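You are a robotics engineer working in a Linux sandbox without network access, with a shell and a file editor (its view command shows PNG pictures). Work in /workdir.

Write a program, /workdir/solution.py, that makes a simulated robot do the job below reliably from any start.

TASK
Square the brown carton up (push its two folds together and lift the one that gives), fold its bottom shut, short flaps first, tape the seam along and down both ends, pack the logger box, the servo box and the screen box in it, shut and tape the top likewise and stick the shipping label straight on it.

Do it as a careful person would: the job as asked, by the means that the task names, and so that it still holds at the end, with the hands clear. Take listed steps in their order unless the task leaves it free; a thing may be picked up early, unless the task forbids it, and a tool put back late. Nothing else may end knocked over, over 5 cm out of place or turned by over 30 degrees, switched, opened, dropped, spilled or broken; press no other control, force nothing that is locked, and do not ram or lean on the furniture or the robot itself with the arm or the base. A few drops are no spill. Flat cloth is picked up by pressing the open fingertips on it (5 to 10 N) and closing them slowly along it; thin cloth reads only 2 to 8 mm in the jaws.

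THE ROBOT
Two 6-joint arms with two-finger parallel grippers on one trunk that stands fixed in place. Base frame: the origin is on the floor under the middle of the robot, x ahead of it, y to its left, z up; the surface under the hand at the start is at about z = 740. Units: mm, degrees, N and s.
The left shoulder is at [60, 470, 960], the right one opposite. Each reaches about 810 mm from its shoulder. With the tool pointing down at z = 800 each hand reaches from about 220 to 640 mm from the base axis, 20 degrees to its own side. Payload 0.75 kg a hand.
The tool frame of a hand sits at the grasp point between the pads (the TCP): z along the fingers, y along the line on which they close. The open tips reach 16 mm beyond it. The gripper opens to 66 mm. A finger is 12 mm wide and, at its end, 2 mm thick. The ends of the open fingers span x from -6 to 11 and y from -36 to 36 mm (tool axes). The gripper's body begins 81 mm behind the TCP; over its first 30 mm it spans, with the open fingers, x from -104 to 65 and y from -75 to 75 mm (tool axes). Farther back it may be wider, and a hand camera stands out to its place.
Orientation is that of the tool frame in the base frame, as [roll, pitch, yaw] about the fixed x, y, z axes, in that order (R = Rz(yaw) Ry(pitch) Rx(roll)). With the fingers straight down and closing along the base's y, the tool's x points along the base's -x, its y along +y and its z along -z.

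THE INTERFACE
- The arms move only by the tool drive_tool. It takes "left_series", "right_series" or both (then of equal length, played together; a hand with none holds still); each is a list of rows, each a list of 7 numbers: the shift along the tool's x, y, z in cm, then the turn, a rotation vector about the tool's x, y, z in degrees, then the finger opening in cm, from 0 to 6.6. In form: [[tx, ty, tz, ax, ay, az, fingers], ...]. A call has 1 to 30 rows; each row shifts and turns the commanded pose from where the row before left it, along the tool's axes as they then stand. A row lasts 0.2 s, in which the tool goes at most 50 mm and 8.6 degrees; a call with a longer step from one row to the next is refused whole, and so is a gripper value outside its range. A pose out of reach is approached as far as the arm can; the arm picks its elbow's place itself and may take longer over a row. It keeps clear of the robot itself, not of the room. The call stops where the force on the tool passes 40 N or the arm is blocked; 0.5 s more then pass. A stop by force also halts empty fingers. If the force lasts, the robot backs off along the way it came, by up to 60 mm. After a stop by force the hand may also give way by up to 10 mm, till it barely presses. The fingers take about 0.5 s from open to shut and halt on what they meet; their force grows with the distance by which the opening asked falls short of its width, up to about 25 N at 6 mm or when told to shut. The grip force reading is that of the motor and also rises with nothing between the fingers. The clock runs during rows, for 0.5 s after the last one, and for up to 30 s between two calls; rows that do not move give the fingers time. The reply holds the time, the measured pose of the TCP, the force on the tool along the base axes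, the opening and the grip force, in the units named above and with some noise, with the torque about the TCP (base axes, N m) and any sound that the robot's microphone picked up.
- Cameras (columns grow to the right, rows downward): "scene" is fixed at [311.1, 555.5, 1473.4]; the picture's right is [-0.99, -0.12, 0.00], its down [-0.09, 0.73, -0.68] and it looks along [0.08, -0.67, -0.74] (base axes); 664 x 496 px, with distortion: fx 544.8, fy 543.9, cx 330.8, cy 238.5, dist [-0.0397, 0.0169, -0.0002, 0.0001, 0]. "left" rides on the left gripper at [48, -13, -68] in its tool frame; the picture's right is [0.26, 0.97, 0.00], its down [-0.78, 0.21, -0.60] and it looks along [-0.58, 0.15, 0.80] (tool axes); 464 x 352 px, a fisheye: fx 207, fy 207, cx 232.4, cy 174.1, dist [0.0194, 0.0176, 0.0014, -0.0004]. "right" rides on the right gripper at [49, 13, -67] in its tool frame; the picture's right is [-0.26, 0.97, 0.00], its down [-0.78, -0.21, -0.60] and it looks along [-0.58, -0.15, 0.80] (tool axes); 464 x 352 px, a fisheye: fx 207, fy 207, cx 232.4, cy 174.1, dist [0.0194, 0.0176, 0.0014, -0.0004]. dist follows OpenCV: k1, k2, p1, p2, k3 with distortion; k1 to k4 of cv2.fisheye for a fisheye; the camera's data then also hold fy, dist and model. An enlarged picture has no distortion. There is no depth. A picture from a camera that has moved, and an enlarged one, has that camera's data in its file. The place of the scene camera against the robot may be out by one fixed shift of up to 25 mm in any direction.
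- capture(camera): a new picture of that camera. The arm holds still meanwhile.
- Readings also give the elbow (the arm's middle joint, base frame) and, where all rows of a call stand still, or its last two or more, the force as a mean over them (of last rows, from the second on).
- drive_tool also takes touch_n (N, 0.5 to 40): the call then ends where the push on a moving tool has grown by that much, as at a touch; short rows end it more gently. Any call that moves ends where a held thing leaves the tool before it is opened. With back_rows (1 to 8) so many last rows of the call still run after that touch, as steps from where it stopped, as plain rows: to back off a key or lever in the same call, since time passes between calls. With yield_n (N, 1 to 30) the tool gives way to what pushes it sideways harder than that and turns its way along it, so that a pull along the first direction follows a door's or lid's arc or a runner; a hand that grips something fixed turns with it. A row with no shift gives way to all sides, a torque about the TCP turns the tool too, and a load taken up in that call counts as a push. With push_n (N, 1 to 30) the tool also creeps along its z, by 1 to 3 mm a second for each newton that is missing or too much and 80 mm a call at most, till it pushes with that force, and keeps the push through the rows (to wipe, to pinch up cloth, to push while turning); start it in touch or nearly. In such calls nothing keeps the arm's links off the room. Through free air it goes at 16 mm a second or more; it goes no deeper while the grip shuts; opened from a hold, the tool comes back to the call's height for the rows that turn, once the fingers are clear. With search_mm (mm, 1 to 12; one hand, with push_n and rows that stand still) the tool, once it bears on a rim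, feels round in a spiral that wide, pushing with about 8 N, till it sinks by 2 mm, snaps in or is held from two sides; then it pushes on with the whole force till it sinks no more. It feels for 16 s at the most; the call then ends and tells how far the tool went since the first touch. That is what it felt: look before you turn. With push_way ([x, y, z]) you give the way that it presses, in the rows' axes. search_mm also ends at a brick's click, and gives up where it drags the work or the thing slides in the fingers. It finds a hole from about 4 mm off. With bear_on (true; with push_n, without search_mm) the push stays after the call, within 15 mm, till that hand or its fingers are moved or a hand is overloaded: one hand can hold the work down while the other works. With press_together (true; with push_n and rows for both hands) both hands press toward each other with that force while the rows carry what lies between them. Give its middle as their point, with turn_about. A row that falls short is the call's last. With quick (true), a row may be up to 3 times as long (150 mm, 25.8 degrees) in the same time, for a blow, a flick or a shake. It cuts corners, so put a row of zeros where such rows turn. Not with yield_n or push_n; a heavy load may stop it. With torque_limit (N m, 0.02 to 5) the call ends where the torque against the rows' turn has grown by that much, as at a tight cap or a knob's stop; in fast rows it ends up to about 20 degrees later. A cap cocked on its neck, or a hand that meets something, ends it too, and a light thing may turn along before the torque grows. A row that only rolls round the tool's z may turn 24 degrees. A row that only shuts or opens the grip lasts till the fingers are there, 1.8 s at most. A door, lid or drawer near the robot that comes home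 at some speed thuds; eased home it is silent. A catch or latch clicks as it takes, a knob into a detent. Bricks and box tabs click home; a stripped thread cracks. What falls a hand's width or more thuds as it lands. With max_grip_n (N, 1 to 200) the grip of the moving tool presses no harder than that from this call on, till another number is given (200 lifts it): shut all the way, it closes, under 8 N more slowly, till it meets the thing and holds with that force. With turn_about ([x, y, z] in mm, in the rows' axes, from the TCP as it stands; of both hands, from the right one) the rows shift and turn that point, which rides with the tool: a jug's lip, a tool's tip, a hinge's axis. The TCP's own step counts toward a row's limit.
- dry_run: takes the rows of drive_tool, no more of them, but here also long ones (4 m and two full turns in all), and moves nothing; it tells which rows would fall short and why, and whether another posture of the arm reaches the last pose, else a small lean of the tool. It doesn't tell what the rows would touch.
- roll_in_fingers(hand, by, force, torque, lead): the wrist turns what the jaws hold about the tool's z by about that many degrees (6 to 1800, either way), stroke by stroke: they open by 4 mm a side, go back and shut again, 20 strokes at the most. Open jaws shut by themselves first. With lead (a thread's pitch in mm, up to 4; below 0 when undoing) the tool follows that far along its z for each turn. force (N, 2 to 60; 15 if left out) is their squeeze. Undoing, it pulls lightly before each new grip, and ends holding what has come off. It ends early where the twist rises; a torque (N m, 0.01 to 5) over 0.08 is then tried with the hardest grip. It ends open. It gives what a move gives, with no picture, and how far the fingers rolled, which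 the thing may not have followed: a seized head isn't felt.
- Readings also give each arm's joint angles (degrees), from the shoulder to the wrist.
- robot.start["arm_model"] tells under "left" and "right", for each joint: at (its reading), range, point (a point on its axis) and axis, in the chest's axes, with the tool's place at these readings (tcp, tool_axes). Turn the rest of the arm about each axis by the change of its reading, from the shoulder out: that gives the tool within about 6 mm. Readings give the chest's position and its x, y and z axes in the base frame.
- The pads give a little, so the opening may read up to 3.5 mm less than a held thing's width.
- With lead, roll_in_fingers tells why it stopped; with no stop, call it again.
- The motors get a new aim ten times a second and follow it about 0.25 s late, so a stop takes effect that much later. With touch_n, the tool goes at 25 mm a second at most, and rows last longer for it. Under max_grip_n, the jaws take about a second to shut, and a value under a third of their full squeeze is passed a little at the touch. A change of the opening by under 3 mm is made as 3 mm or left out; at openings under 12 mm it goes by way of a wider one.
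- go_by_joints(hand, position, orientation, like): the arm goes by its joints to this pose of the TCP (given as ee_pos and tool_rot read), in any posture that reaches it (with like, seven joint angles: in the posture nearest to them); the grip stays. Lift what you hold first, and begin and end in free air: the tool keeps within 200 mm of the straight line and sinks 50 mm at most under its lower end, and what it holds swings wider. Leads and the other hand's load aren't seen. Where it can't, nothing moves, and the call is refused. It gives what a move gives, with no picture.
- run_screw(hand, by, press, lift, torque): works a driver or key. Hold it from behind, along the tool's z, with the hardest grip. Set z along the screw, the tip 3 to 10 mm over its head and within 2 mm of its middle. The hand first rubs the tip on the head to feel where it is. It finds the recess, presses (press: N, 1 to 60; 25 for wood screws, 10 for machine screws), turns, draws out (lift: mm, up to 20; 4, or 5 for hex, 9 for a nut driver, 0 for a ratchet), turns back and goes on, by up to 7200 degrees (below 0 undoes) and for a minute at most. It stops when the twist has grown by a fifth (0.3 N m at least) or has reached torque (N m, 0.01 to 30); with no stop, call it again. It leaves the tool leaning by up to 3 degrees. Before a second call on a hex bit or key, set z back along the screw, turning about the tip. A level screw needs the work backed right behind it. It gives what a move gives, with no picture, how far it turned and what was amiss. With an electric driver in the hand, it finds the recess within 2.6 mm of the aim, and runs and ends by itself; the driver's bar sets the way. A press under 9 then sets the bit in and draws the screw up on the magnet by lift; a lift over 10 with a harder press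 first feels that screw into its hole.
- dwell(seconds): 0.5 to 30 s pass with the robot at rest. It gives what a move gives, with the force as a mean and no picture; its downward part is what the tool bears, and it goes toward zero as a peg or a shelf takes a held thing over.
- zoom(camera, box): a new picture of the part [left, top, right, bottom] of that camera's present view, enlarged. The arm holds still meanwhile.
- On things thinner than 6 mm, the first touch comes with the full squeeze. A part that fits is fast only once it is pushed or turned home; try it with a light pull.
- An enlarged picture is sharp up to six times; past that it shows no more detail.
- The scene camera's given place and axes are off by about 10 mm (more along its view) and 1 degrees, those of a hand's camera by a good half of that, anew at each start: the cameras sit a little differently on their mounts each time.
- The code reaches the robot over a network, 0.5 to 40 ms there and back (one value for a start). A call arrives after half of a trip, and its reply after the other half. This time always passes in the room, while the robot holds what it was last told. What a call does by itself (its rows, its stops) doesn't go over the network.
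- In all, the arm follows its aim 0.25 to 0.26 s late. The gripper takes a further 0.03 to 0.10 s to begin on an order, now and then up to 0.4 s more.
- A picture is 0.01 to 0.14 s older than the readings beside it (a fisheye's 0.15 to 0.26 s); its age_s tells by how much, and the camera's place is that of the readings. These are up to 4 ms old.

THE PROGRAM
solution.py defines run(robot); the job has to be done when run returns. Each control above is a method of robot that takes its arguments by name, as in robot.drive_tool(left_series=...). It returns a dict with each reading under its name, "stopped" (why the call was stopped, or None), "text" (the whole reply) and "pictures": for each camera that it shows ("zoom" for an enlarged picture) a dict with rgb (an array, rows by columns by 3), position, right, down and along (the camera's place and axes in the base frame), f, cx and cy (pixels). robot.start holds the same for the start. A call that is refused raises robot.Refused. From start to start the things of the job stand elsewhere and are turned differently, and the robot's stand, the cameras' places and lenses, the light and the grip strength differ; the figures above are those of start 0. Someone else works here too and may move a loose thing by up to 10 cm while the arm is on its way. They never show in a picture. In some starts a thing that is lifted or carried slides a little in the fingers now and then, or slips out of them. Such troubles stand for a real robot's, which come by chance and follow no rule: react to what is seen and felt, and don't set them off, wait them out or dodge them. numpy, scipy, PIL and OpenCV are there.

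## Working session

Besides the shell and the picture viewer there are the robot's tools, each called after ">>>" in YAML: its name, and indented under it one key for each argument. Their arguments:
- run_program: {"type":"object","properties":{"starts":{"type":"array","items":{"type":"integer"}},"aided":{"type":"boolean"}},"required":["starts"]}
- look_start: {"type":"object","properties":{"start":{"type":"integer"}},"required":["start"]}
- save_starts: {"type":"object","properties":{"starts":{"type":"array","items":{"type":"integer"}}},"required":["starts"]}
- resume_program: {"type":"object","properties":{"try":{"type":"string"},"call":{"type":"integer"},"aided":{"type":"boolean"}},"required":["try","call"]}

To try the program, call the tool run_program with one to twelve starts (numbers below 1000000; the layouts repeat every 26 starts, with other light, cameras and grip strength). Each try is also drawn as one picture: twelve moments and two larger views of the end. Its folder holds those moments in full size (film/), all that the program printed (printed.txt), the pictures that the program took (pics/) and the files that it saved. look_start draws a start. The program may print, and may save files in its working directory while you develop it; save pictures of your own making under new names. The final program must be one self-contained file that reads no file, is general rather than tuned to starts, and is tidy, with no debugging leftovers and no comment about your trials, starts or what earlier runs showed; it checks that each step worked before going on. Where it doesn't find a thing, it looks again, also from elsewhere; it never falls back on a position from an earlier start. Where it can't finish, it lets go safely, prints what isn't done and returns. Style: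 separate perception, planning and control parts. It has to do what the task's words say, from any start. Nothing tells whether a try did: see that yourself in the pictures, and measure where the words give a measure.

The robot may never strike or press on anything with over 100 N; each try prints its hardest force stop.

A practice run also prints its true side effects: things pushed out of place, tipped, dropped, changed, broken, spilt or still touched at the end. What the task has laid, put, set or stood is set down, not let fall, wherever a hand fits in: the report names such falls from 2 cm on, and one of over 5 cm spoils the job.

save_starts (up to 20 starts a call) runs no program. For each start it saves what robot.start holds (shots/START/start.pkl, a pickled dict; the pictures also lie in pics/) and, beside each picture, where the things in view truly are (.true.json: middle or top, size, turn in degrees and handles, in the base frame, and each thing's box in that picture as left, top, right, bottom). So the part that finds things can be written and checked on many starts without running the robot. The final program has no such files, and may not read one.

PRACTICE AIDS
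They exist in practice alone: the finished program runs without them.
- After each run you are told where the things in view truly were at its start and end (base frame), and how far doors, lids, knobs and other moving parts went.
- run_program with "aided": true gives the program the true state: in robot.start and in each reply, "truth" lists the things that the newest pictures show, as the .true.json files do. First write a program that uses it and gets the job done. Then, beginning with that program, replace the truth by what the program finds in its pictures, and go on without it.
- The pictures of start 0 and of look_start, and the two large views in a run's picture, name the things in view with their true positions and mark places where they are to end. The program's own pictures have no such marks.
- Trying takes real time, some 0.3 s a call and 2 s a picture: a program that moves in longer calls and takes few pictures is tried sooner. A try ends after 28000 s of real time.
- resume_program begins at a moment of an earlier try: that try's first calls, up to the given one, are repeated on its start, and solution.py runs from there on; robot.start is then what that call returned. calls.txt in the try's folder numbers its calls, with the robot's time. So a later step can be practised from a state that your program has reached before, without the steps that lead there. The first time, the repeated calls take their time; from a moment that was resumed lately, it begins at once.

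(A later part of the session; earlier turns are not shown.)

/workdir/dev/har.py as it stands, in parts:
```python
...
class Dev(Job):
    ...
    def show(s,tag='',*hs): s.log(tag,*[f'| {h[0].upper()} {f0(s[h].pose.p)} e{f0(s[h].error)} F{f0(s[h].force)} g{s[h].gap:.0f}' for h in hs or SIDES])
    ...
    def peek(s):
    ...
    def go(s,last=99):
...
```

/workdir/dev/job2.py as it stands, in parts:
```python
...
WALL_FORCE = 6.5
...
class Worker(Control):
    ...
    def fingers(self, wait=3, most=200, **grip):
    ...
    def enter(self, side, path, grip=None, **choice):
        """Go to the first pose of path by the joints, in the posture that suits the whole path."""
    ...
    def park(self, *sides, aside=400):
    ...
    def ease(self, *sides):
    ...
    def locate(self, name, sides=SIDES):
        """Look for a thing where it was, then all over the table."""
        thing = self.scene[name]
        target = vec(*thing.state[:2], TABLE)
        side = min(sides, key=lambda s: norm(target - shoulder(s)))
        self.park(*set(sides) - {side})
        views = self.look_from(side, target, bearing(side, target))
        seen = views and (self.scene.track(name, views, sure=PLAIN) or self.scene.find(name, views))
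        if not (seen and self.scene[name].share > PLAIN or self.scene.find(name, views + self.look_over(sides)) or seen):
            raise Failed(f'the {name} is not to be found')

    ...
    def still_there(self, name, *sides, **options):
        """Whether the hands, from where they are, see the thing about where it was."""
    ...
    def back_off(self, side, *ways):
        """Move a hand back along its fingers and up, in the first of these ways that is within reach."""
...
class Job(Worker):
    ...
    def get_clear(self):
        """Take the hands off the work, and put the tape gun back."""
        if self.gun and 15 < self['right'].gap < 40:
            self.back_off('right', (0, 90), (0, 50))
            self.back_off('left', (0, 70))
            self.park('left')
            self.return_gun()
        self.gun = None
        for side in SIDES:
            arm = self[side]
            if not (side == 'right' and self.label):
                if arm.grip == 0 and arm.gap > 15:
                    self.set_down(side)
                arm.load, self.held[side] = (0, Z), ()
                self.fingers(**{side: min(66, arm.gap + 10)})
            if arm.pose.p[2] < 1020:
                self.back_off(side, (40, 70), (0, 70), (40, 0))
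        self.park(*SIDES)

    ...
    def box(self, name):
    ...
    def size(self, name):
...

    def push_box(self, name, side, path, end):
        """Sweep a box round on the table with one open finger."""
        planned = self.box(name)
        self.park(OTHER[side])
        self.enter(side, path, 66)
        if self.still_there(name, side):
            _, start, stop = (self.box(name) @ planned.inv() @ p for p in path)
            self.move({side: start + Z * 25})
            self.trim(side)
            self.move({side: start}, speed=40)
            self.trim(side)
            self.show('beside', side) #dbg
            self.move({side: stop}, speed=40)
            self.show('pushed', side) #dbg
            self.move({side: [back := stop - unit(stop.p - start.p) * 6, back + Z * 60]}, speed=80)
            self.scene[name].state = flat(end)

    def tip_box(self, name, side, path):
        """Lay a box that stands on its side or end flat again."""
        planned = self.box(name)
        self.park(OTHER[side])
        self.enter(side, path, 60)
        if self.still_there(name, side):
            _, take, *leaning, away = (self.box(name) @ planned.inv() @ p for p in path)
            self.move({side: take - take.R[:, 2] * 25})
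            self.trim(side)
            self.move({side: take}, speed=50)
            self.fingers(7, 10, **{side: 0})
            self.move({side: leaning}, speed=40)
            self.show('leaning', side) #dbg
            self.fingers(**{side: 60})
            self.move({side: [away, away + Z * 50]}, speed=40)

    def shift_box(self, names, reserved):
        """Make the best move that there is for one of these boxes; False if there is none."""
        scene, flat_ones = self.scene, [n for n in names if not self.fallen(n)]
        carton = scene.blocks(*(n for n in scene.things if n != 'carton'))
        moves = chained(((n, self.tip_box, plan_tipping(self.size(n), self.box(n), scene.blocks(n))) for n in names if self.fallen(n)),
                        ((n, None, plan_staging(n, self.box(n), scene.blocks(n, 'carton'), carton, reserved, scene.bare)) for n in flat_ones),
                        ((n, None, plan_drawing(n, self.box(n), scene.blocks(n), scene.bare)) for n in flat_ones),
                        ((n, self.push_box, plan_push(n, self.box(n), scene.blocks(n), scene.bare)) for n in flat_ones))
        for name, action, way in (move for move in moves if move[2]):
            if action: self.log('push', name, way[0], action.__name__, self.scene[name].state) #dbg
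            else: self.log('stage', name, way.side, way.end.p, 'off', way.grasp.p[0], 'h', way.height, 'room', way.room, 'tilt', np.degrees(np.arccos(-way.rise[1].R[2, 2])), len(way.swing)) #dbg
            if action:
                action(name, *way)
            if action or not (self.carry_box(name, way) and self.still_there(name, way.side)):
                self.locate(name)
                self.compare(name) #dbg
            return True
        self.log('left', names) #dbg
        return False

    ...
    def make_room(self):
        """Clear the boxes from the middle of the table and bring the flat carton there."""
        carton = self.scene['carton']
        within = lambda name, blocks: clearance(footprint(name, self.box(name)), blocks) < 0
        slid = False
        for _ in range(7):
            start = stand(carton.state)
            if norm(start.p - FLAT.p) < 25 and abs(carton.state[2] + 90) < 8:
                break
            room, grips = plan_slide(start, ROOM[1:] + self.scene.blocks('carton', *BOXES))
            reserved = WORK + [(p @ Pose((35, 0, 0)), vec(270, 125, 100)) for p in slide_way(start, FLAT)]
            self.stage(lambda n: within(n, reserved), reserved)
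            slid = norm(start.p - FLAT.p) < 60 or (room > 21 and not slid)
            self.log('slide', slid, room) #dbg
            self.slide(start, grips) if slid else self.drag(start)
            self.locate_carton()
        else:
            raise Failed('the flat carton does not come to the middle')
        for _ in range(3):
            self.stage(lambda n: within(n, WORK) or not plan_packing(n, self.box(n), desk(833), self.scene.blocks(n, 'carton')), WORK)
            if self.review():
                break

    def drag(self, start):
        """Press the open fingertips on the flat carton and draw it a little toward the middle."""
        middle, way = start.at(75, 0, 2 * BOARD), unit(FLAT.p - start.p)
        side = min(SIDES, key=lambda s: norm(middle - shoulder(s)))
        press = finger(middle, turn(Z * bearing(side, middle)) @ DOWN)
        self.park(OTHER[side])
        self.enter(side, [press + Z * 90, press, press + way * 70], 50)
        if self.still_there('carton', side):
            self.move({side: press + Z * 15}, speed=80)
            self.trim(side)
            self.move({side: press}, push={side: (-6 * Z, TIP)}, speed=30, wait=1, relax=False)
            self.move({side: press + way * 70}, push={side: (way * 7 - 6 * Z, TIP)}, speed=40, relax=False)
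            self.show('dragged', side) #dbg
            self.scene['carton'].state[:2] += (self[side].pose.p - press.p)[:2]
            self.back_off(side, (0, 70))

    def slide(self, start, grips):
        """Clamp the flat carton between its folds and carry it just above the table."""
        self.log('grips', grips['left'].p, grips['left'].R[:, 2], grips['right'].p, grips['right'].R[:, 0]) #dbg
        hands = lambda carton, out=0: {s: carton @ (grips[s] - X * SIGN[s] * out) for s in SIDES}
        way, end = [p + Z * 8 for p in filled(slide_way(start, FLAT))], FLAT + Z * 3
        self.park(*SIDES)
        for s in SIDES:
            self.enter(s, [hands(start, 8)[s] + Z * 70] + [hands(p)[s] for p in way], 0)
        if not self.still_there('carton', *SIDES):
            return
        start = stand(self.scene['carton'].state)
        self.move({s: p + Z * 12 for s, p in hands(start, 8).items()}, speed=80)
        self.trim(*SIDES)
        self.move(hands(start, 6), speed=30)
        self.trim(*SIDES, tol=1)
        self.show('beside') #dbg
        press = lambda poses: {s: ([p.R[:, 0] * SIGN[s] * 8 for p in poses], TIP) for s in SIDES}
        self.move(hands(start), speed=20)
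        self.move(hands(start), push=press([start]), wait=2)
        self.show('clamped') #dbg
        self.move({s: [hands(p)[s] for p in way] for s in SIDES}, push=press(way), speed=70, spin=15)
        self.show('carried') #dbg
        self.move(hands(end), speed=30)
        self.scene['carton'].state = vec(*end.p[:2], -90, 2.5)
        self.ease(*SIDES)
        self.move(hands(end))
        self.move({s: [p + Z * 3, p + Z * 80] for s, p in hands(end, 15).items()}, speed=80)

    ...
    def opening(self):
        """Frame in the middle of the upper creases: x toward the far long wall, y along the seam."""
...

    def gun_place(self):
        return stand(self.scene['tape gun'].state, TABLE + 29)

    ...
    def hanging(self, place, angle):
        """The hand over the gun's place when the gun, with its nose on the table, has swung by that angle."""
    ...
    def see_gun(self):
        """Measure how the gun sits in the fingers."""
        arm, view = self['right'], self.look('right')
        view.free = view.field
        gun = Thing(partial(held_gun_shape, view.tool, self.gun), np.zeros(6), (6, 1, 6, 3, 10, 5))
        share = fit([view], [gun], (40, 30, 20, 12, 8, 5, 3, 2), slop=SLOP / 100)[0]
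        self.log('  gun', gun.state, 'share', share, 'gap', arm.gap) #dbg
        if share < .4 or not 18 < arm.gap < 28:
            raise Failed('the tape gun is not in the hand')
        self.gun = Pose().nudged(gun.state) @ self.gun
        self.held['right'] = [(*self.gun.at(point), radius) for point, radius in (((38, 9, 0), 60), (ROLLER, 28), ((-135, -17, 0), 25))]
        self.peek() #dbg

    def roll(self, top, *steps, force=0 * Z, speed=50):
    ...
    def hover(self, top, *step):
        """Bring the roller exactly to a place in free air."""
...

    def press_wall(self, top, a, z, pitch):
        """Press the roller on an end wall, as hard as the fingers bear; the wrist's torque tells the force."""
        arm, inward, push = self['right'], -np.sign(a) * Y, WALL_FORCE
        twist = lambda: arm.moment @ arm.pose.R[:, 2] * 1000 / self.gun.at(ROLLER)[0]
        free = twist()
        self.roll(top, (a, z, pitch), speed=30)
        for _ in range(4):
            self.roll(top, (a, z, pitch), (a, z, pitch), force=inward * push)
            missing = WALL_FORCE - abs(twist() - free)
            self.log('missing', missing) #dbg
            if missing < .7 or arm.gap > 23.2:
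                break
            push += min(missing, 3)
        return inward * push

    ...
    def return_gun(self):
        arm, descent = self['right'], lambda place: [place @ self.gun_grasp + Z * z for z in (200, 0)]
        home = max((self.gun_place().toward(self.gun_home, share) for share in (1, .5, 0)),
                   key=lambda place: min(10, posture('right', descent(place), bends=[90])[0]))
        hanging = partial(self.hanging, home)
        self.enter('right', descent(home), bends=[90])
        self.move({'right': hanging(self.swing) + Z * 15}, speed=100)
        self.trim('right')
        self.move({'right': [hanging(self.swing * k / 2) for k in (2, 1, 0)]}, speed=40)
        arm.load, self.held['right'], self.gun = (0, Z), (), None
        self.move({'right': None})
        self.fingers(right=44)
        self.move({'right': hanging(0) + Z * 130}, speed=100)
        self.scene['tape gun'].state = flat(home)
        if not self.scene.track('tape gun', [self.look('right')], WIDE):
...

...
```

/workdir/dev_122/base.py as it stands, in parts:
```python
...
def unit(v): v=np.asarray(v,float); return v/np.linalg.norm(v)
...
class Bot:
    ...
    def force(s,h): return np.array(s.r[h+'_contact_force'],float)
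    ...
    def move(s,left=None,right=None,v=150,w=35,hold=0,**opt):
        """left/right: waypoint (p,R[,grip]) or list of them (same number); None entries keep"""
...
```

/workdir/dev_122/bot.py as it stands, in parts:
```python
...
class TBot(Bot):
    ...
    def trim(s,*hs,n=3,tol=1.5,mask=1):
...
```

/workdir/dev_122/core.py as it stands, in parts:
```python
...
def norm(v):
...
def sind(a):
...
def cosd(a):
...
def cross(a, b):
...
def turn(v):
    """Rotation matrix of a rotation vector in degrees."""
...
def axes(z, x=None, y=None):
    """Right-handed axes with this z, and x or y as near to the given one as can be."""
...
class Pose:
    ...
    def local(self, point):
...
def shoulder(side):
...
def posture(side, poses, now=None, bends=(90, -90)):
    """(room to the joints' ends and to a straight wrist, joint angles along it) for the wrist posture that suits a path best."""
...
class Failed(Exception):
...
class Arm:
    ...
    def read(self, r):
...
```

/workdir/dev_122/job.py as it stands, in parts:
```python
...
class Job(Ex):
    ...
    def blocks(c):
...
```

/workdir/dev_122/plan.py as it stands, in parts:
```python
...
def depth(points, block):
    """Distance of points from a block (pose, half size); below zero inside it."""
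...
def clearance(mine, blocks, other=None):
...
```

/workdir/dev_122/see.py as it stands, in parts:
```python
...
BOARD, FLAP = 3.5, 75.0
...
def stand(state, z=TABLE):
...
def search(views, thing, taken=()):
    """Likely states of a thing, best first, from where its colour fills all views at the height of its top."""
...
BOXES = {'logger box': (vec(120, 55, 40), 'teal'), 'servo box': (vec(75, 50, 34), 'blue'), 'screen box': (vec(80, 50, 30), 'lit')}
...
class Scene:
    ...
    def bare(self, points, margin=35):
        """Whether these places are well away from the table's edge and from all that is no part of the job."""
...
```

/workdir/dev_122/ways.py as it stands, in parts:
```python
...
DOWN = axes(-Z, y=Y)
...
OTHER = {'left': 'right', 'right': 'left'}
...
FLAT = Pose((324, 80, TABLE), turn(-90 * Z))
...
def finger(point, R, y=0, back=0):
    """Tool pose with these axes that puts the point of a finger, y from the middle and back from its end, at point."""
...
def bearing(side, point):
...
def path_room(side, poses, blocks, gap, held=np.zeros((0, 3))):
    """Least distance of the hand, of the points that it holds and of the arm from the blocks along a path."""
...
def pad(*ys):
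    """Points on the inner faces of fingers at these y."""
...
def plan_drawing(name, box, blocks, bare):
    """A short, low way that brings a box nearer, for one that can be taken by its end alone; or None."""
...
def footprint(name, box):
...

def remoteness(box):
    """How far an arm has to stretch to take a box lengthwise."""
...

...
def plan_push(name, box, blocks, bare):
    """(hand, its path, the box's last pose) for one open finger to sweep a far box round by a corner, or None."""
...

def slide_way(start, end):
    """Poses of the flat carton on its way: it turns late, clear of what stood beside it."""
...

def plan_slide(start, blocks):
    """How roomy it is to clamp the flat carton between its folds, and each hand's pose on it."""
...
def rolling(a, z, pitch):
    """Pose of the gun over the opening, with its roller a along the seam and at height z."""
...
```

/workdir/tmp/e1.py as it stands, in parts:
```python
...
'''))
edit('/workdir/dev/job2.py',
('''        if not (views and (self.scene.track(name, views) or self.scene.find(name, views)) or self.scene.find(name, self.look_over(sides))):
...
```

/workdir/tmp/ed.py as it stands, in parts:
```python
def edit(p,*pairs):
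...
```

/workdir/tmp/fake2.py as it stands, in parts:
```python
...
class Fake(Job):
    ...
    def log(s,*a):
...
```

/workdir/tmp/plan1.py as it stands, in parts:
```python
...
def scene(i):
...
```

View /workdir/tmp/m.png

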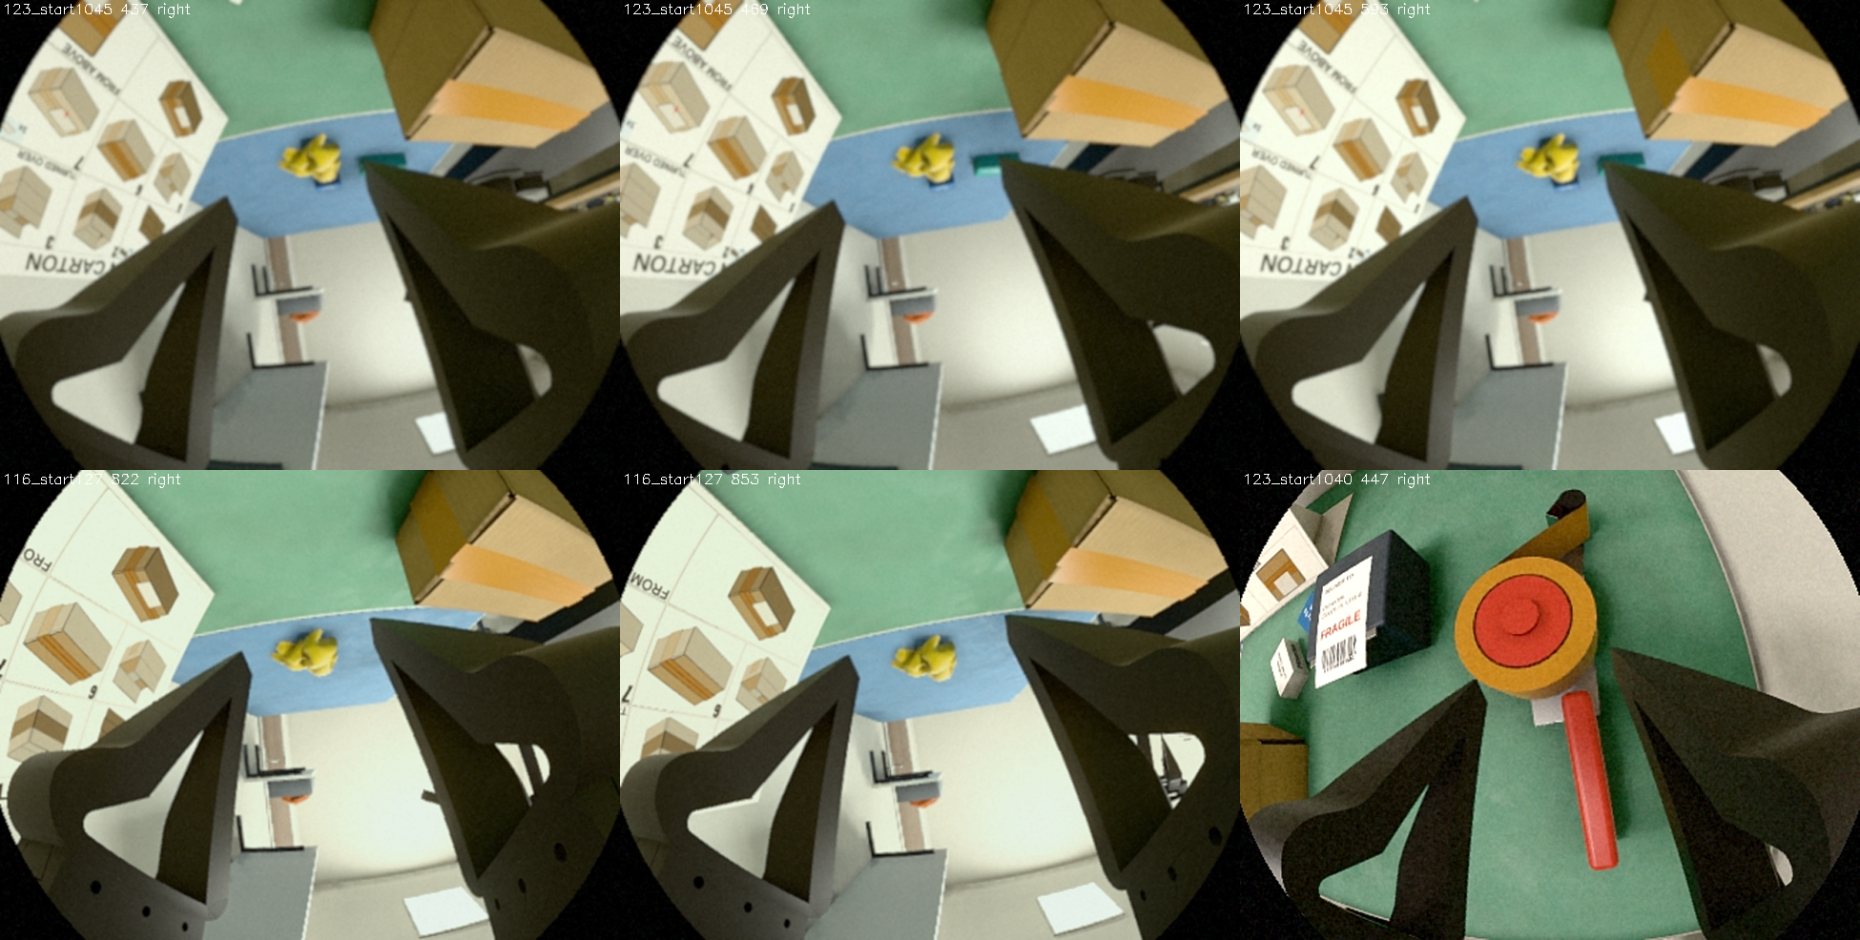

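```bash
cd /workdir && cat > tmp/w2.py <<'E'
import re,sys,glob
for f in sorted(sum((glob.glob(f'runs/{a}*/log.txt') for a in sys.argv[1:]),[])):
    cur=None;snd=''
    for l in open(f):
        if 'heard:' in l: snd+=l.split('heard:')[1].strip()[:4]
        m=re.search(r'roll \[(\S+) (\S+) (\S+)\]',l)
        if m:
            a,z,p=map(float,m.groups())
            if a==140: cur=[f[9:-8]]; snd=''
            if cur and snd: cur.append(f'{a:.0f},{z:.0f},{p:.0f}:{snd}')
            snd=''
        m=re.search(r'\] tape (\S+)',l)
        if m and cur: print(*cur,m[1][:14],m[1][-14:]); cur=None
E
python tmp/w2.py 123 116 | cut -c6-190; cat tmp/F.out
```

```text
113 125,-3,84:rip 108,13,79:rip 45,13,79:rip -100,13,79:rip, -125,-4,32:rip -125,-40,32:rip -125,-40,46:snap ############## ##.###########
113 125,-42,84:rip 125,-3,84:rip 108,13,79:rip 45,13,79:rip -100,13,79:rip, -125,-4,32:rip -125,-32,32:rip -125,-32,46:snap ############## ##.###########
123 125,-3,84:rip 108,13,79:rip 45,13,79:rip -100,13,79:rip, -125,-4,32:rip -125,-40,32:rip -125,-40,46:snap ############## ##.###########
123 125,-42,84:rip 125,-3,84:rip 108,13,79:rip 45,13,79:rip -100,13,79:rip, -125,-4,32:rip -125,-32,32:rip -125,-32,46:snap ############## ##.###########
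124 125,-3,84:rip 108,13,79:rip 45,13,79:rip -100,13,79:rip, -125,-4,32:rip -125,-4,32:rip -125,-40,32:rip -125,-40,46:snap ############## ##.##########?
124 125,-42,84:rip 125,-3,84:rip 108,13,79:rip 45,13,79:rip -100,13,79:rip, -125,-4,32:rip -125,-32,32:rip -125,-32,46:snap ###########.## ############??
126 125,-3,84:rip 108,13,79:rip 45,13,79:rip -100,13,79:rip, -125,-4,32:rip -125,-40,32:rip -125,-40,46:snap ############.# ##.###########
126 125,-42,84:rip 125,-3,84:rip 45,13,79:rip -100,13,79:rip, -125,-4,32:rip -125,-32,32:rip -125,-32,46:snap ############## ##..##########
127 125,-3,84:rip 108,13,79:rip 45,13,79:rip -100,13,79:rip, -125,-4,32:rip -125,-40,32:rip -125,-40,46:snap ############.# ##############
127 125,-42,84:rip 125,-3,84:rip 108,13,79:rip 45,13,79:rip -100,13,79:riprip, -125,-4,32:rip -125,-32,32:rip -125,-32,46:snap ############## ##............
128 125,-3,84:rip 108,13,79:rip 45,13,79:rip -100,13,79:rip, -125,-4,32:rip -125,-40,32:rip -125,-40,46:snap ############## ##.###########
128 125,-42,84:rip 125,-3,84:rip 108,13,79:rip 45,13,79:rip -100,13,79:rip, -125,-4,32:rip -125,-32,32:rip, -125,-32,46:snap ############## ##.###########
140 125,-3,84:rip 108,13,79:rip 45,13,79:rip -100,13,79:rip, -125,-4,32:rip -125,-40,32:rip -125,-40,46:snap ############## ##.###########
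1040 125,-3,84:rip 108,13,79:rip 45,13,79:rip -100,13,79:rip, -125,-4,32:rip -125,-4,32:rip -125,-40,32:rip -125,-40,46:snap ############## ##.###########
1040 125,-42,84:rip 125,-3,84:rip 108,13,79:rip 45,13,79:rip -100,13,79:rip, -125,-4,32:rip -125,-32,32:rip -125,-32,46:snap ############## ##.###########
1041 125,-3,84:rip 108,13,79:rip 45,13,79:rip -100,13,79:rip, -125,-4,32:rip -125,-40,32:rip -125,-40,46:snap ############## ##############
1041 125,-42,84:rip 125,-3,84:rip 108,13,79:rip 45,13,79:rip -100,13,79:rip, -125,-4,32:rip -125,-32,32:rip -125,-32,46:snap ############## ##.###########
1042 125,-3,84:rip 108,13,79:rip -100,13,79:snap .............. #############?
1042 125,-3,84:rip 108,13,79:rip 45,13,79:rip -100,13,79:rip, -125,-4,32:rip -125,-40,32:rip -125,-40,46:snap ############## ##############
1042 125,-42,84:rip 125,-3,84:rip 108,13,79:rip 45,13,79:rip -100,13,79:rip, -125,-4,32:rip -125,-32,32:rip, -125,-32,46:snap ############## ##..######????
1043 125,-3,84:rip 108,13,79:rip 45,13,79:rip -100,13,79:rip, -125,-4,32:rip -125,-40,32:rip -125,-40,46:snap ############## ##############
1043 125,-42,84:rip 125,-3,84:rip 108,13,79:rip 45,13,79:rip -100,13,79:rip, -125,-4,32:rip -125,-32,32:rip, -125,-32,46:snap ############## ##.###########
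1044 125,-3,84:rip 108,13,79:rip 45,13,79:rip -100,13,79:rip, -125,-4,32:rip -125,-40,32:rip -125,-40,46:snap ############## ##############
1044 125,-42,84:rip 125,-3,84:rip 108,13,79:rip 45,13,79:rip -100,13,79:rip, -125,-4,32:rip -125,-32,32:rip, -125,-32,46:snap ############## ##############
1045 108,13,79:rip 45,13,79:rip -100,13,79:rip, -125,-4,32:rip -125,-4,32:rip -125,-40,32:rip -125,-40,46:snap ############## #.............
1045 125,-3,84:rip 108,13,79:rip 45,13,79:rip -100,13,79:rip, -112,13,79:rip -125,-4,32:rip -125,-4,32:rip -125,-40,46:snap ############## ##.###########
1045 125,-42,84:rip 125,-3,84:rip 108,13,79:rip 45,13,79:rip -100,13,79:rip, -125,-4,32:rip -125,-32,32:rip -125,-32,46:snap ############## ##.##########?
1046 125,-3,84:rip 108,13,79:rip 45,13,79:rip -100,13,79:rip, -125,-4,32:rip -125,-40,32:rip -125,-40,46:snap ############## ##.###########
1046 125,-42,84:rip 125,-3,84:rip 108,13,79:rip 45,13,79:rip -100,13,79:rip, -125,-4,32:rip -125,-32,32:rip -125,-32,46:snap ############## ##.###########
1047 125,-3,84:rip 108,13,79:rip 45,13,79:rip -100,13,79:rip, -125,-4,32:rip -125,-40,32:rip -125,-40,46:snap ############## ##############
1047 125,-42,84:rip 125,-3,84:rip 108,13,79:rip 45,13,79:rip -100,13,79:rip, -125,-4,32:rip -125,-32,32:rip -125,-32,46:snap ############## ##############
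1048 125,-3,84:rip 108,13,79:rip 45,13,79:rip -100,13,79:rip, -112,13,79:rip -125,-4,32:rip -125,-40,32:rip -125,-40,46:snap ############## ##############
1048 125,-42,84:rip 125,-3,84:rip 108,13,79:rip 45,13,79:rip -100,13,79:rip, -125,-4,32:rip -125,-32,32:rip -125,-32,46:snap ############## ##############
1051 125,-3,84:rip 108,13,79:rip 45,13,79:rip -100,13,79:rip, -125,-4,32:rip -125,-40,32:rip -125,-40,46:snap ############## ##.###########
1052 125,-3,84:rip 108,13,79:rip 45,13,79:rip -100,13,79:rip, -125,-4,32:rip -125,-4,32:rip -125,-40,32:rip -125,-40,46:snap ############## ##.###########
1052 125,-42,84:rip 125,-3,84:rip 108,13,79:rip 45,13,79:rip -100,13,79:rip, -125,-4,32:rip -125,-32,32:rip -125,-32,46:snap ############## ##..##########
1054 125,-3,84:rip 108,13,79:rip 45,13,79:rip -100,13,79:rip, -125,-4,32:rip -125,-40,32:rip -125,-40,46:snap ###########.## ##.###########
1054 125,-42,84:rip 125,-3,84:rip 108,13,79:rip 45,13,79:rip -100,13,79:rip, -125,-4,32:rip -125,-32,32:rip -125,-32,46:snap ###########.## ##.###########
```

```bash
cd /workdir && sleep 60; cat tmp/F.out; cat tmp/fake2.py
```

```text
0 log off0 h110 t8 [542 143]=48 | scr off-4 h35 t30 [520 -31]=32 
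1 log off0 h35 t0 [364 184]=45 | scr off-5 h110 t40 [569 -72]=17 
2 ser off0 h35 t0 [381 85]=47 | scr off-5 h65 t40 [584 -85]=17 
3 log off-15 h110 t40 [556 28]=17 | ser off0 h110 t14 [569 125]=38 
4 log off0 h35 t0 [365 207]=45 | ser off-3 h35 t21 [574 119]=38 | scr off-5 h110 t41 [638 -90]=17 
5 log off0 h35 t0 [413 154]=48 | ser off-4 h110 t30 [567 37]=12 
6 log off0 h110 t0 [458 80]=48 
7 log off0 h35 t0 [454 226]=56 | scr off-25 h110 t40 [565 6]=14 | push servo left | ser off-23 h110 t40 [673 125]=17 
8 log off0 h35 t0 [317 213]=45 | ser off0 h35 t0 [456 180]=59 | push screen left | scr off-27 h65 t50 [592 27]=27 
9 log off-15 h110 t40 [611 29]=17 | push screen right | scr off-7 h35 t50 [678 -114]=15 
10 scr off-15 h65 t40 [599 -87]=18 | log off-44 h35 t31 [610 100]=18 | log off0 h110 t0 [545 189]=46 
11 log off0 h35 t0 [448 79]=50 | ser off0 h65 t0 [322 131]=40 | push screen right | push screen right | scr off-25 h35 t40 [626 -62]=16 
12 log off0 h35 t0 [338 125]=41 | ser off-5 h110 t40 [603 108]=14 | scr off-27 h35 t50 [590 -15]=17 
13 log off0 h35 t0 [416 98]=56 | ser off-5 h110 t40 [609 55]=14 | push screen right | scr off-25 h110 t40 [655 -116]=17 
14 ser off0 h35 t0 [397 181]=47 | log off-45 h35 t40 [601 -39]=16 | log off-14 h110 t30 [588 70]=13 
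15 log off0 h35 t0 [383 202]=48 | scr off-23 h35 t24 [606 -82]=20 | push servo left | ser off-23 h110 t40 [599 26]=17 
16 log off0 h65 t0 [290 148]=45 | ser off0 h110 t0 [522 178]=52 | scr off0 h35 t0 [393 137]=58 
17 log off0 h35 t0 [356 210]=45 | scr off-10 h35 t14 [608 -150]=20 
18 log off0 h65 t0 [324 138]=45 | ser off0 h35 t0 [438 222]=59 | scr off-24 h110 t30 [613 -155]=13 
19 log off0 h35 t0 [391 125]=56 | scr off-3 h65 t20 [508 47]=39 
20 ser off0 h35 t0 [449 152]=59 | log off-17 h110 t50 [581 -31]=21 | scr off-4 h65 t30 [583 135]=12 
21 ser off0 h110 t0 [462 -126]=46 | scr off0 h35 t0 [450 213]=42 | log off-41 h35 t10 [526 27]=40 | left ['logger'] | left ['logger'] | left ['logger'] | log off-40 h35 t8 [464 152]=47 
22 log off0 h35 t0 [370 219]=45 | ser off0 h65 t0 [304 68]=44 | scr off0 h110 t0 [539 197]=49 
23 log off0 h35 t0 [322 121]=45 | scr off0 h110 t0 [492 116]=44 | ser off-5 h110 t41 [583 -35]=16 
24 log off0 h35 t0 [387 172]=48 | ser off-20 h110 t20 [543 47]=21 | scr off-24 h110 t31 [612 -81]=13 
25 log off0 h35 t0 [417 166]=56 | ser off-3 h35 t21 [611 165]=36 | scr off-24 h65 t30 [639 -165]=13 
"""ideal robot: geometry check of the whole job on the layouts"""
import sys,pickle; sys.path.insert(0,'/workdir/tmp')
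from plan1 import *
class R:
    class Refused(Exception): pass
class Fake(Job):
    def __init__(s,i):
        r=R(); r.start=pickle.load(open(f'/workdir/shots/{i}/start.pkl','rb')); super().__init__(r); s.scene=scene(i); s.rec={}; s.skip=set()
        H=pickle.load(open('/workdir/tmp/heaps.pkl','rb')); s.scene.heaps,s.scene.clutter=H.get(i,H[0 if i==14 else 1]); s.scene.track=lambda *a,**k:True
        s.reply={'text':'snap'}; s.tag=''; s.n=0
        for h in SIDES: s[h].q=ik(h,Pose((300, SIGN[h] * 400, 1000), DOWN), NATURAL); s[h].settle(); s[h].force=np.zeros(3)
    def nop(s,*a): pass
    show=flaps=compare=in_hand=peek=zoom=label_truth=keep=save=nop
    def log(s,*a):
        if a[0] in('stage','push') or a[0]=='left' and a[1]: s.rec[(len(s.rec),' '.join(map(str,a[:3])).replace(' box','')+(f0(a[3][:2]) if a[0]=='stage' else ''))]=a[-1] if a[0]=='stage' else 0
    def carry_box(s,name,way):
        s.rec[(len(s.rec),f'{name[:3]} off{way.grasp.p[0]:.0f} h{way.height:.0f} t{np.degrees(np.arccos(-way.rise[1].R[2, 2])):.0f} from{f0(s.box(name).p[:2])} room')]=way.room; s.skip={name}; return Job.carry_box(s,name,way)
    def see_gun(s): s.held['right']=[(*s.gun.at(point), radius) for point, radius in (((38, 9, 0), 60), (ROLLER, 28), ((-135, -17, 0), 25))]
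    def look(s,h): return None
    def see_label(s,f): s.note('labelview',len(s.look_from('left', f.at(40, 0, -10), -70, 260, 52)),1); return np.zeros(5)
    def call(s,*a,**k): pass
    def still_there(s,*a,**k): return True
    def in_carton(s,*a): return True
    def review(s): return True
    def locate(s,*a): pass
    def tape_holds(s):
        top = s.opening(); way, far = atand(top.R[1, 1], top.R[0, 1]), top.at(0, 113, -20)
        views = s.look_from('right', far, way + 134, 250, 32, -25); s.note('farview',len(views),1); views=views or s.look_from('right', far, way + 120, 280, 50, -25)
        views += s.look_from('left', top.at(0, -60, -10), way - 15, 320, 45) + s.look_from('left', top.p, way - 60, 300, 55); s.note('tapeviews',len(views),3); return True
    def note(s,what,v,lim):
        k=(s.tag,what)
        if v<lim: s.rec[k]=min(v,s.rec.get(k,99))
        if v<lim and os.environ.get('V','?') in s.tag+'/'+what: print(s.tag,what,round(v),f0(s.g.p),f1(s.g.R[:,2]),f1(s.g.R[:,0]),f0(s.qq))
    def check(s,h,goal,q,by):
        s.g,s.qq=goal,q; a=s[h]; pts=np.vstack([hand_points(goal,a.grip),balls(h,q)[len(HAND_BALLS)-1:]])
        if a.load[0]>.3:
            G=goal@s.gun; pts=np.vstack([pts,np.c_[G.at(np.array([(38+30*cosd(t),7.5+30*sind(t),0) for t in range(0,360,45)]+[ROLLER-X*10])),np.full(9,27)]])
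        for n,t in s.scene.things.items():
            if n in s.scene.known and n!='carton' and n not in s.skip: s.note(h[0]+':'+n[:3],clearance(pts,[b[:2] for b in t.shape(t.state)]),12)
        s.note(h[0]+':heap',clearance(pts,s.scene.heaps),10)
        s.note(h[0]+':base',clearance(pts,ROOM[1:]),10)
        s.note(h[0]+':wall',clearance(pts,[(Pose((0,s.scene['tape gun'].state[1]-190-300,1000)),vec(1500,300,1000))]),15)
        s.note(h[0]+':joint',min(*(q-LIMITS[0]),*((LIMITS[1]-q)*(1,3,1,1,1,1)),2*(q[2]-20)),12)
        if not by: s.note(h[0]+':sing',abs(q[4]),7)
        s.note(h[0]+':body',norm(goal.at(20,43,-127)-vec(58,488*SIGN[h],914))-194,10)
    def jump(s,h,q,gently=False):
        a=s[h]; a.q=q; goal=fk(h,q); a.settle(); s.check(h,goal,a.q,1); return True
    def play(s,plan,options):
        for h,rows in plan.items():
            a=s[h]
            for r in rows[1::2]: s.check(h,r[0],r[1],0)
            a.goal,a.aim,a.lead,a.sent=rows[-1]; a.q=ik(h,a.goal,a.aim,None); a.gap=(22 if 'gun' in s.tag or s.gun else 50) if a.grip==0 else a.grip
        return True
    def locate_carton(s,*a): s.note('views',len(s.carton_views(65)),2)
for n,skip in dict(push_box=0,take_gun='tape gun',tape='tape gun',return_gun='tape gun',take_label='label',lay_label='label',press_label='label',slide='',drag='',push_folds='',clamp_carry='',fold_flaps='',carry='',shut_long_flaps='').items():
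    def mk(n,skip):
        def f(s,*a,**k):
            old=s.tag; s.skip={skip if skip!=0 else a[0]}; s.tag=f'{s.at}{n}'; r=getattr(Job,n)(s,*a,**k); s.tag=old; return r
        return f
    setattr(Fake,n,mk(n,skip))
for i in map(int,sys.argv[1:]) if sys.argv[1:] else range(26):
    d=Fake(i); msg=''
    for d.at,(n,f) in enumerate(d.steps()):
        if d.at==0: continue
        d.tag=str(d.at)
        try: f()
        except Failed as e: msg=f'FAILED {n}: {e}'; 'V' in os.environ and traceback.print_exc(); break
    print(i,*[f'{t}/{w}={v:.0f}' for (t,w),v in d.rec.items()],msg,flush=True)
```

```bash
cd /workdir && python - <<'E'
import sys; sys.path.insert(0,'tmp')
from ed import edit
edit('dev/ways.py',(("def remoteness(box):","def slide_way(start, end):"),'''def presses(size, box):
    """(hand, pose, opening), best first, with the pad of the upper finger on the box's top and the lower finger hanging before it."""
    found = []
    for side, tilt, yaw, roll in product(SIDES, (20, 28, 36, 44), (0, -20, 20, -40, 40), (1, -1)):
        ahead, gap = turn(Z * (bearing(side, box.p) + yaw))[:, 0], min(60, (size[2] - 10) / sind(tilt) - 2)
        R = axes(ahead * sind(tilt) - Z * cosd(tilt), x=roll * cross(Z, ahead))
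        upper = np.sign(R[2, 1]) * gap / 2
        poses = (finger(box.p + Z * size[2] / 2 - ahead * back, R, upper) for back in range(0, 90, 2))
        pose = next(p for p in poses if depth(p.at(pad(-upper)), (box, size / 2)).min() > 7)
        inside = (size / 2 - np.abs(box.local(pose.at(2.5, upper, 16))))[:2].min()
        if inside > 8 and (room := posture(side, [pose + Z * 50, pose])[0]) > 12:
            found.append((min(inside, 20) + min(room, 35) / 2 - abs(yaw) / 10, side, pose, gap))
    return [f[1:] for f in sorted(found, key=lambda f: -f[0])]


def plan_dragging(name, box, blocks, bare):
    """(hand, its path, its opening) to drag a box nearer or into the open, or None."""
    room = lambda shift: clearance(footprint(name, box + shift), blocks)
    awkward = lambda shift: max(560, min(norm((box.p + shift - shoulder(s))[:2]) for s in SIDES)) - 2 * min(30, room(shift)) + norm(shift) / 10
    shifts = [d for d in (turn(Z * angle)[:, 0] * far for angle in range(0, 360, 20) for far in (40, 70, 100))
              if awkward(d) < awkward(0 * X) - 12 and min(room(d * k / 4) for k in range(1, 5)) > min(10, room(0 * X) - 1)
              and bare(footprint(name, box + d), 15)]
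    ways = ((side, [pose + Z * 50, pose, pose + shift], gap)
            for shift, (side, pose, gap) in product(sorted(shifts, key=awkward)[:10], presses(BOXES[name][0], box)[:16]))
    return next((w for w in ways if posture(*w[:2])[0] > 12 and path_room(*w[:2], [*ROOM, *blocks], w[2]) > 4), None)


'''))
edit('dev/job2.py',(("    def push_box(self, name, side, path, end):","    def tip_box(self, name, side, path):"),'''    def drag(self, name, side, path, gap):
        """Press the fingertips on a thing and draw it along the table."""
        arm, planned = self[side], self.scene[name].state[:2]
        self.park(OTHER[side])
        self.enter(side, path, gap)
        if self.still_there(name, side):
            _, press, end = (p + vec(*self.scene[name].state[:2] - planned, 0) for p in path)
            self.move({side: press + Z * 15}, speed=80)
            self.trim(side)
            self.move({side: press}, push={side: (-6 * Z, TIP)}, speed=30, wait=1, relax=False)
            self.show('pressed', side) #dbg
            self.move({side: end}, push={side: (unit(end.p - press.p) * (4 if name in BOXES else 7) - 6 * Z, TIP)}, speed=40, relax=False)
            self.show('dragged', side); self.log('   shift', end.p - press.p) #dbg
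            self.scene[name].state = self.scene[name].state + np.pad((arm.pose.p - press.p)[:2], (0, len(self.scene[name].state) - 2))
            self.back_off(side, (0, 70))

'''),
("""                        ((n, None, plan_drawing(n, self.box(n), scene.blocks(n), scene.bare)) for n in flat_ones),
                        ((n, self.push_box, plan_push(n, self.box(n), scene.blocks(n), scene.bare)) for n in flat_ones))
""","""                        ((n, self.drag, plan_dragging(n, self.box(n), scene.blocks(n), scene.bare)) for n in flat_ones),
                        ((n, None, plan_drawing(n, self.box(n), scene.blocks(n), scene.bare)) for n in flat_ones))
"""),
("self.slide(start, grips) if slid else self.drag(start)","self.slide(start, grips) if slid else self.drag('carton', *plan_towing(start))"),
(("    def drag(self, start):","    def slide(self, start, grips):"),""),
)
edit('dev/ways.py',("def plan_slide(start, blocks):",'''def plan_towing(start):
    """(hand, its path, its opening) to drag the flat carton a little toward the middle."""
    middle = start.at(75, 0, 2 * BOARD)
    side = min(SIDES, key=lambda s: norm(middle - shoulder(s)))
    press = finger(middle, turn(Z * bearing(side, middle)) @ DOWN)
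    return side, [press + Z * 90, press, press + unit(FLAT.p - start.p) * 70], 50


def plan_slide(start, blocks):'''))
s=open('tmp/fake2.py').read().replace("push_box=0,","").replace("drag='',","drag=0,")
open('tmp/fake2.py','w').write(s)
E
grep -n "state\[:2\] +=\|state\[3\], \|state\[4:\] =\|state\[:3\] =" dev/job2.py | cut -c1-120; time (python tmp/fake2.py 7 8 9 10 11 > tmp/f_a.txt 2>&1 & python tmp/fake2.py 13 14 15 21 > tmp/f_b.txt 2>&1; wait); cat tmp/f_a.txt tmp/f_b.txt | python -c "
import sys,re
for l in sys.stdin:
    print(l.split()[0], ' | '.join(m for m in re.findall(r'(?:log|ser|scr) off[^=]*=\d+|push \w+ \w+|left \[.*?\]|\d+drag\S*',l) if 'h185' not in m).replace('from','').replace(' room',''), l[l.index('FAILED'):].strip() if 'FAILED' in l else '', l if 'Error' in l else '')
"
```

```text
387:            carton.state[3], carton.spread[3] = 2.5, .1
528:        carton.state[4:] = 40, 85, 0, 85
541:        carton.state[4:] = 48, 80, 0, 80
569:            carton.state[:3] = flat(end)
629:        self.scene['carton'].state[4:] = 90
7 log off0 h35 t0 [454 226]=56 | scr off-25 h110 t40 [565 6]=14 | push servo left  
8 log off0 h35 t0 [317 213]=45 | ser off0 h35 t0 [456 180]=59 | push screen left  
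9 log off-15 h110 t40 [611 29]=17 | push screen right  
10 scr off-15 h65 t40 [599 -87]=18 | push logger left | log off0 h110 t0 [533 164]=43  
11 log off0 h35 t0 [448 79]=50 | ser off0 h65 t0 [322 131]=40 | push screen right | scr off0 h35 t8 [557 -184]=48  
13 log off0 h35 t0 [416 98]=56 | ser off-5 h110 t40 [609 55]=14 | push screen right  
14 ser off0 h35 t0 [397 181]=47 | push logger right | log off-11 h110 t13 [535 -63]=21  
15 log off0 h35 t0 [383 202]=48 | scr off-23 h35 t24 [606 -82]=20 | push servo left  
21 ser off0 h110 t0 [462 -126]=46 | scr off0 h35 t0 [450 213]=42 | push logger left | log off-39 h35 t10 [509 125]=36 | left ['logger'] | push logger left | left ['logger'] | left ['logger']  
real	1m1.020s
user	1m59.053s
sys	0m0.114s
```

```bash
cd /workdir && python - <<'E'
import sys; sys.path.insert(0,'tmp')
from ed import edit
edit('dev/job2.py',("self.scene[name].state = self.scene[name].state + np.pad((arm.pose.p - press.p)[:2], (0, len(self.scene[name].state) - 2))","thing.state[:2] += (self[side].pose.p - press.p)[:2]"),
("        arm, planned = self[side], self.scene[name].state[:2]\n","        thing = self.scene[name]\n        planned = stand(thing.state)\n"),
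("(p + vec(*self.scene[name].state[:2] - planned, 0) for p in path)","(p + (stand(thing.state).p - planned.p) for p in path)"),
# taping
(("    def press_wall(self, top, a, z, pitch):","        self.peek() #dbg\n        left.ease()"),'''    def press_wall(self, top, a, z, pitch, extra=0):
        """Press the roller on an end wall, as hard as the fingers bear; the wrist's torque tells the force."""
        arm, inward, push = self['right'], -np.sign(a) * Y, WALL_FORCE + 1 + extra
        twist = lambda: arm.moment @ arm.pose.R[:, 2] * 1000 / self.gun.at(ROLLER)[0]
        free = twist()
        self.roll(top, (a, z, pitch), speed=30)
        for _ in range(4):
            self.roll(top, (a, z, pitch), (a, z, pitch), force=inward * push)
            missing = min(WALL_FORCE - abs(twist() - free), 10.5 + extra - push)
            self.log('missing', missing) #dbg
            if missing < .7 or arm.gap > 23.2:
                break
            push += min(missing, 3)
        return inward * push

    def start_tape(self, top, leg):
        """Roll up the far end, and again with more force unless tape is heard to come off the roll."""
        for extra in (0, 1.5, 3):
            self.roll(top, (140, -leg, 84), speed=100)
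            self.hover(top, 133, -leg, 84)
            self.roll(top, (125, -3, 84), force=self.press_wall(top, 125, -leg, 84, extra))
            sticks = 'rip' in self.reply['text']
            self.peek() #dbg
            self.roll(top, (132, -3, 84), (132, -3, 84))
            if sticks:
                return
        raise Failed('the tape does not take hold')

    def land_roller(self, top):
        """Set the roller on the far end of the seam, and farther in if it slips off the edge."""
        for a in (104, 92):
            self.roll(top, (a + 28, 26, 79))
            self.hover(top, a, 24, 79)
            self.roll(top, (a, 13.3, 79), (a, 13.3, 79), force=-16 * Z, speed=20)
            _, along, height = top.local((self['right'].pose @ self.gun).at(ROLLER))
            self.log('landed', along, height) #dbg
            if height > 6 and along < a + 6:
                return
        raise Failed('the roller misses the seam')

    def tape(self, leg):
        """Roll tape up the far end, along the seam and down the near end, while the left hand keeps the carton down."""
        left, top = self['left'], self.opening()
        way = [(162, 20, 78), (140, -leg, 84), (-110, 15, 79), (-130, -leg, 32)]
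        self.enter('right', [top @ rolling(*step) @ self.gun.inv() for step in way], bends=[90])
        self.start_tape(top, leg)
        self.land_roller(top)
        self.roll(top, (45, 13.3, 79), force=-16 * Z)
'''),
("""        self.move({'right': hanging(self.swing) + Z * 15}, speed=100)
        self.trim('right')
        self.move({'right': [hanging(self.swing * k / 2) for k in (2, 1, 0)]}, speed=40)
        arm.load, self.held['right'], self.gun = (0, Z), (), None
        self.move({'right': None})
        self.fingers(right=44)
        self.move({'right': hanging(0) + Z * 130}, speed=100)
""","""        if self.holds_gun():
            self.move({'right': hanging(self.swing) + Z * 15}, speed=100)
            self.trim('right')
        if self.holds_gun():
            self.move({'right': [hanging(self.swing * k / 2) for k in (2, 1, 0)]}, speed=40)
        arm.load, self.held['right'], self.gun = (0, Z), (), None
        self.move({'right': None})
        self.fingers(right=44)
        self.move({'right': hanging(0) + Z * max(130, arm.goal.p[2] - hanging(0).p[2])}, speed=100)
"""),
("        if self.gun and 15 < self['right'].gap < 40:\n","        if self.holds_gun():\n"),
("    def gun_place(self):\n","""    def holds_gun(self):
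        return self.gun and 15 < self['right'].gap < 40

    def gun_place(self):
"""))
E
cat > solution.py <<'E'
import sys; sys.path.insert(0,'/workdir/dev')
from har import *
def run(robot): Dev(robot).go(2)
E
python -c "import solution"
```

```text
(no output)
```

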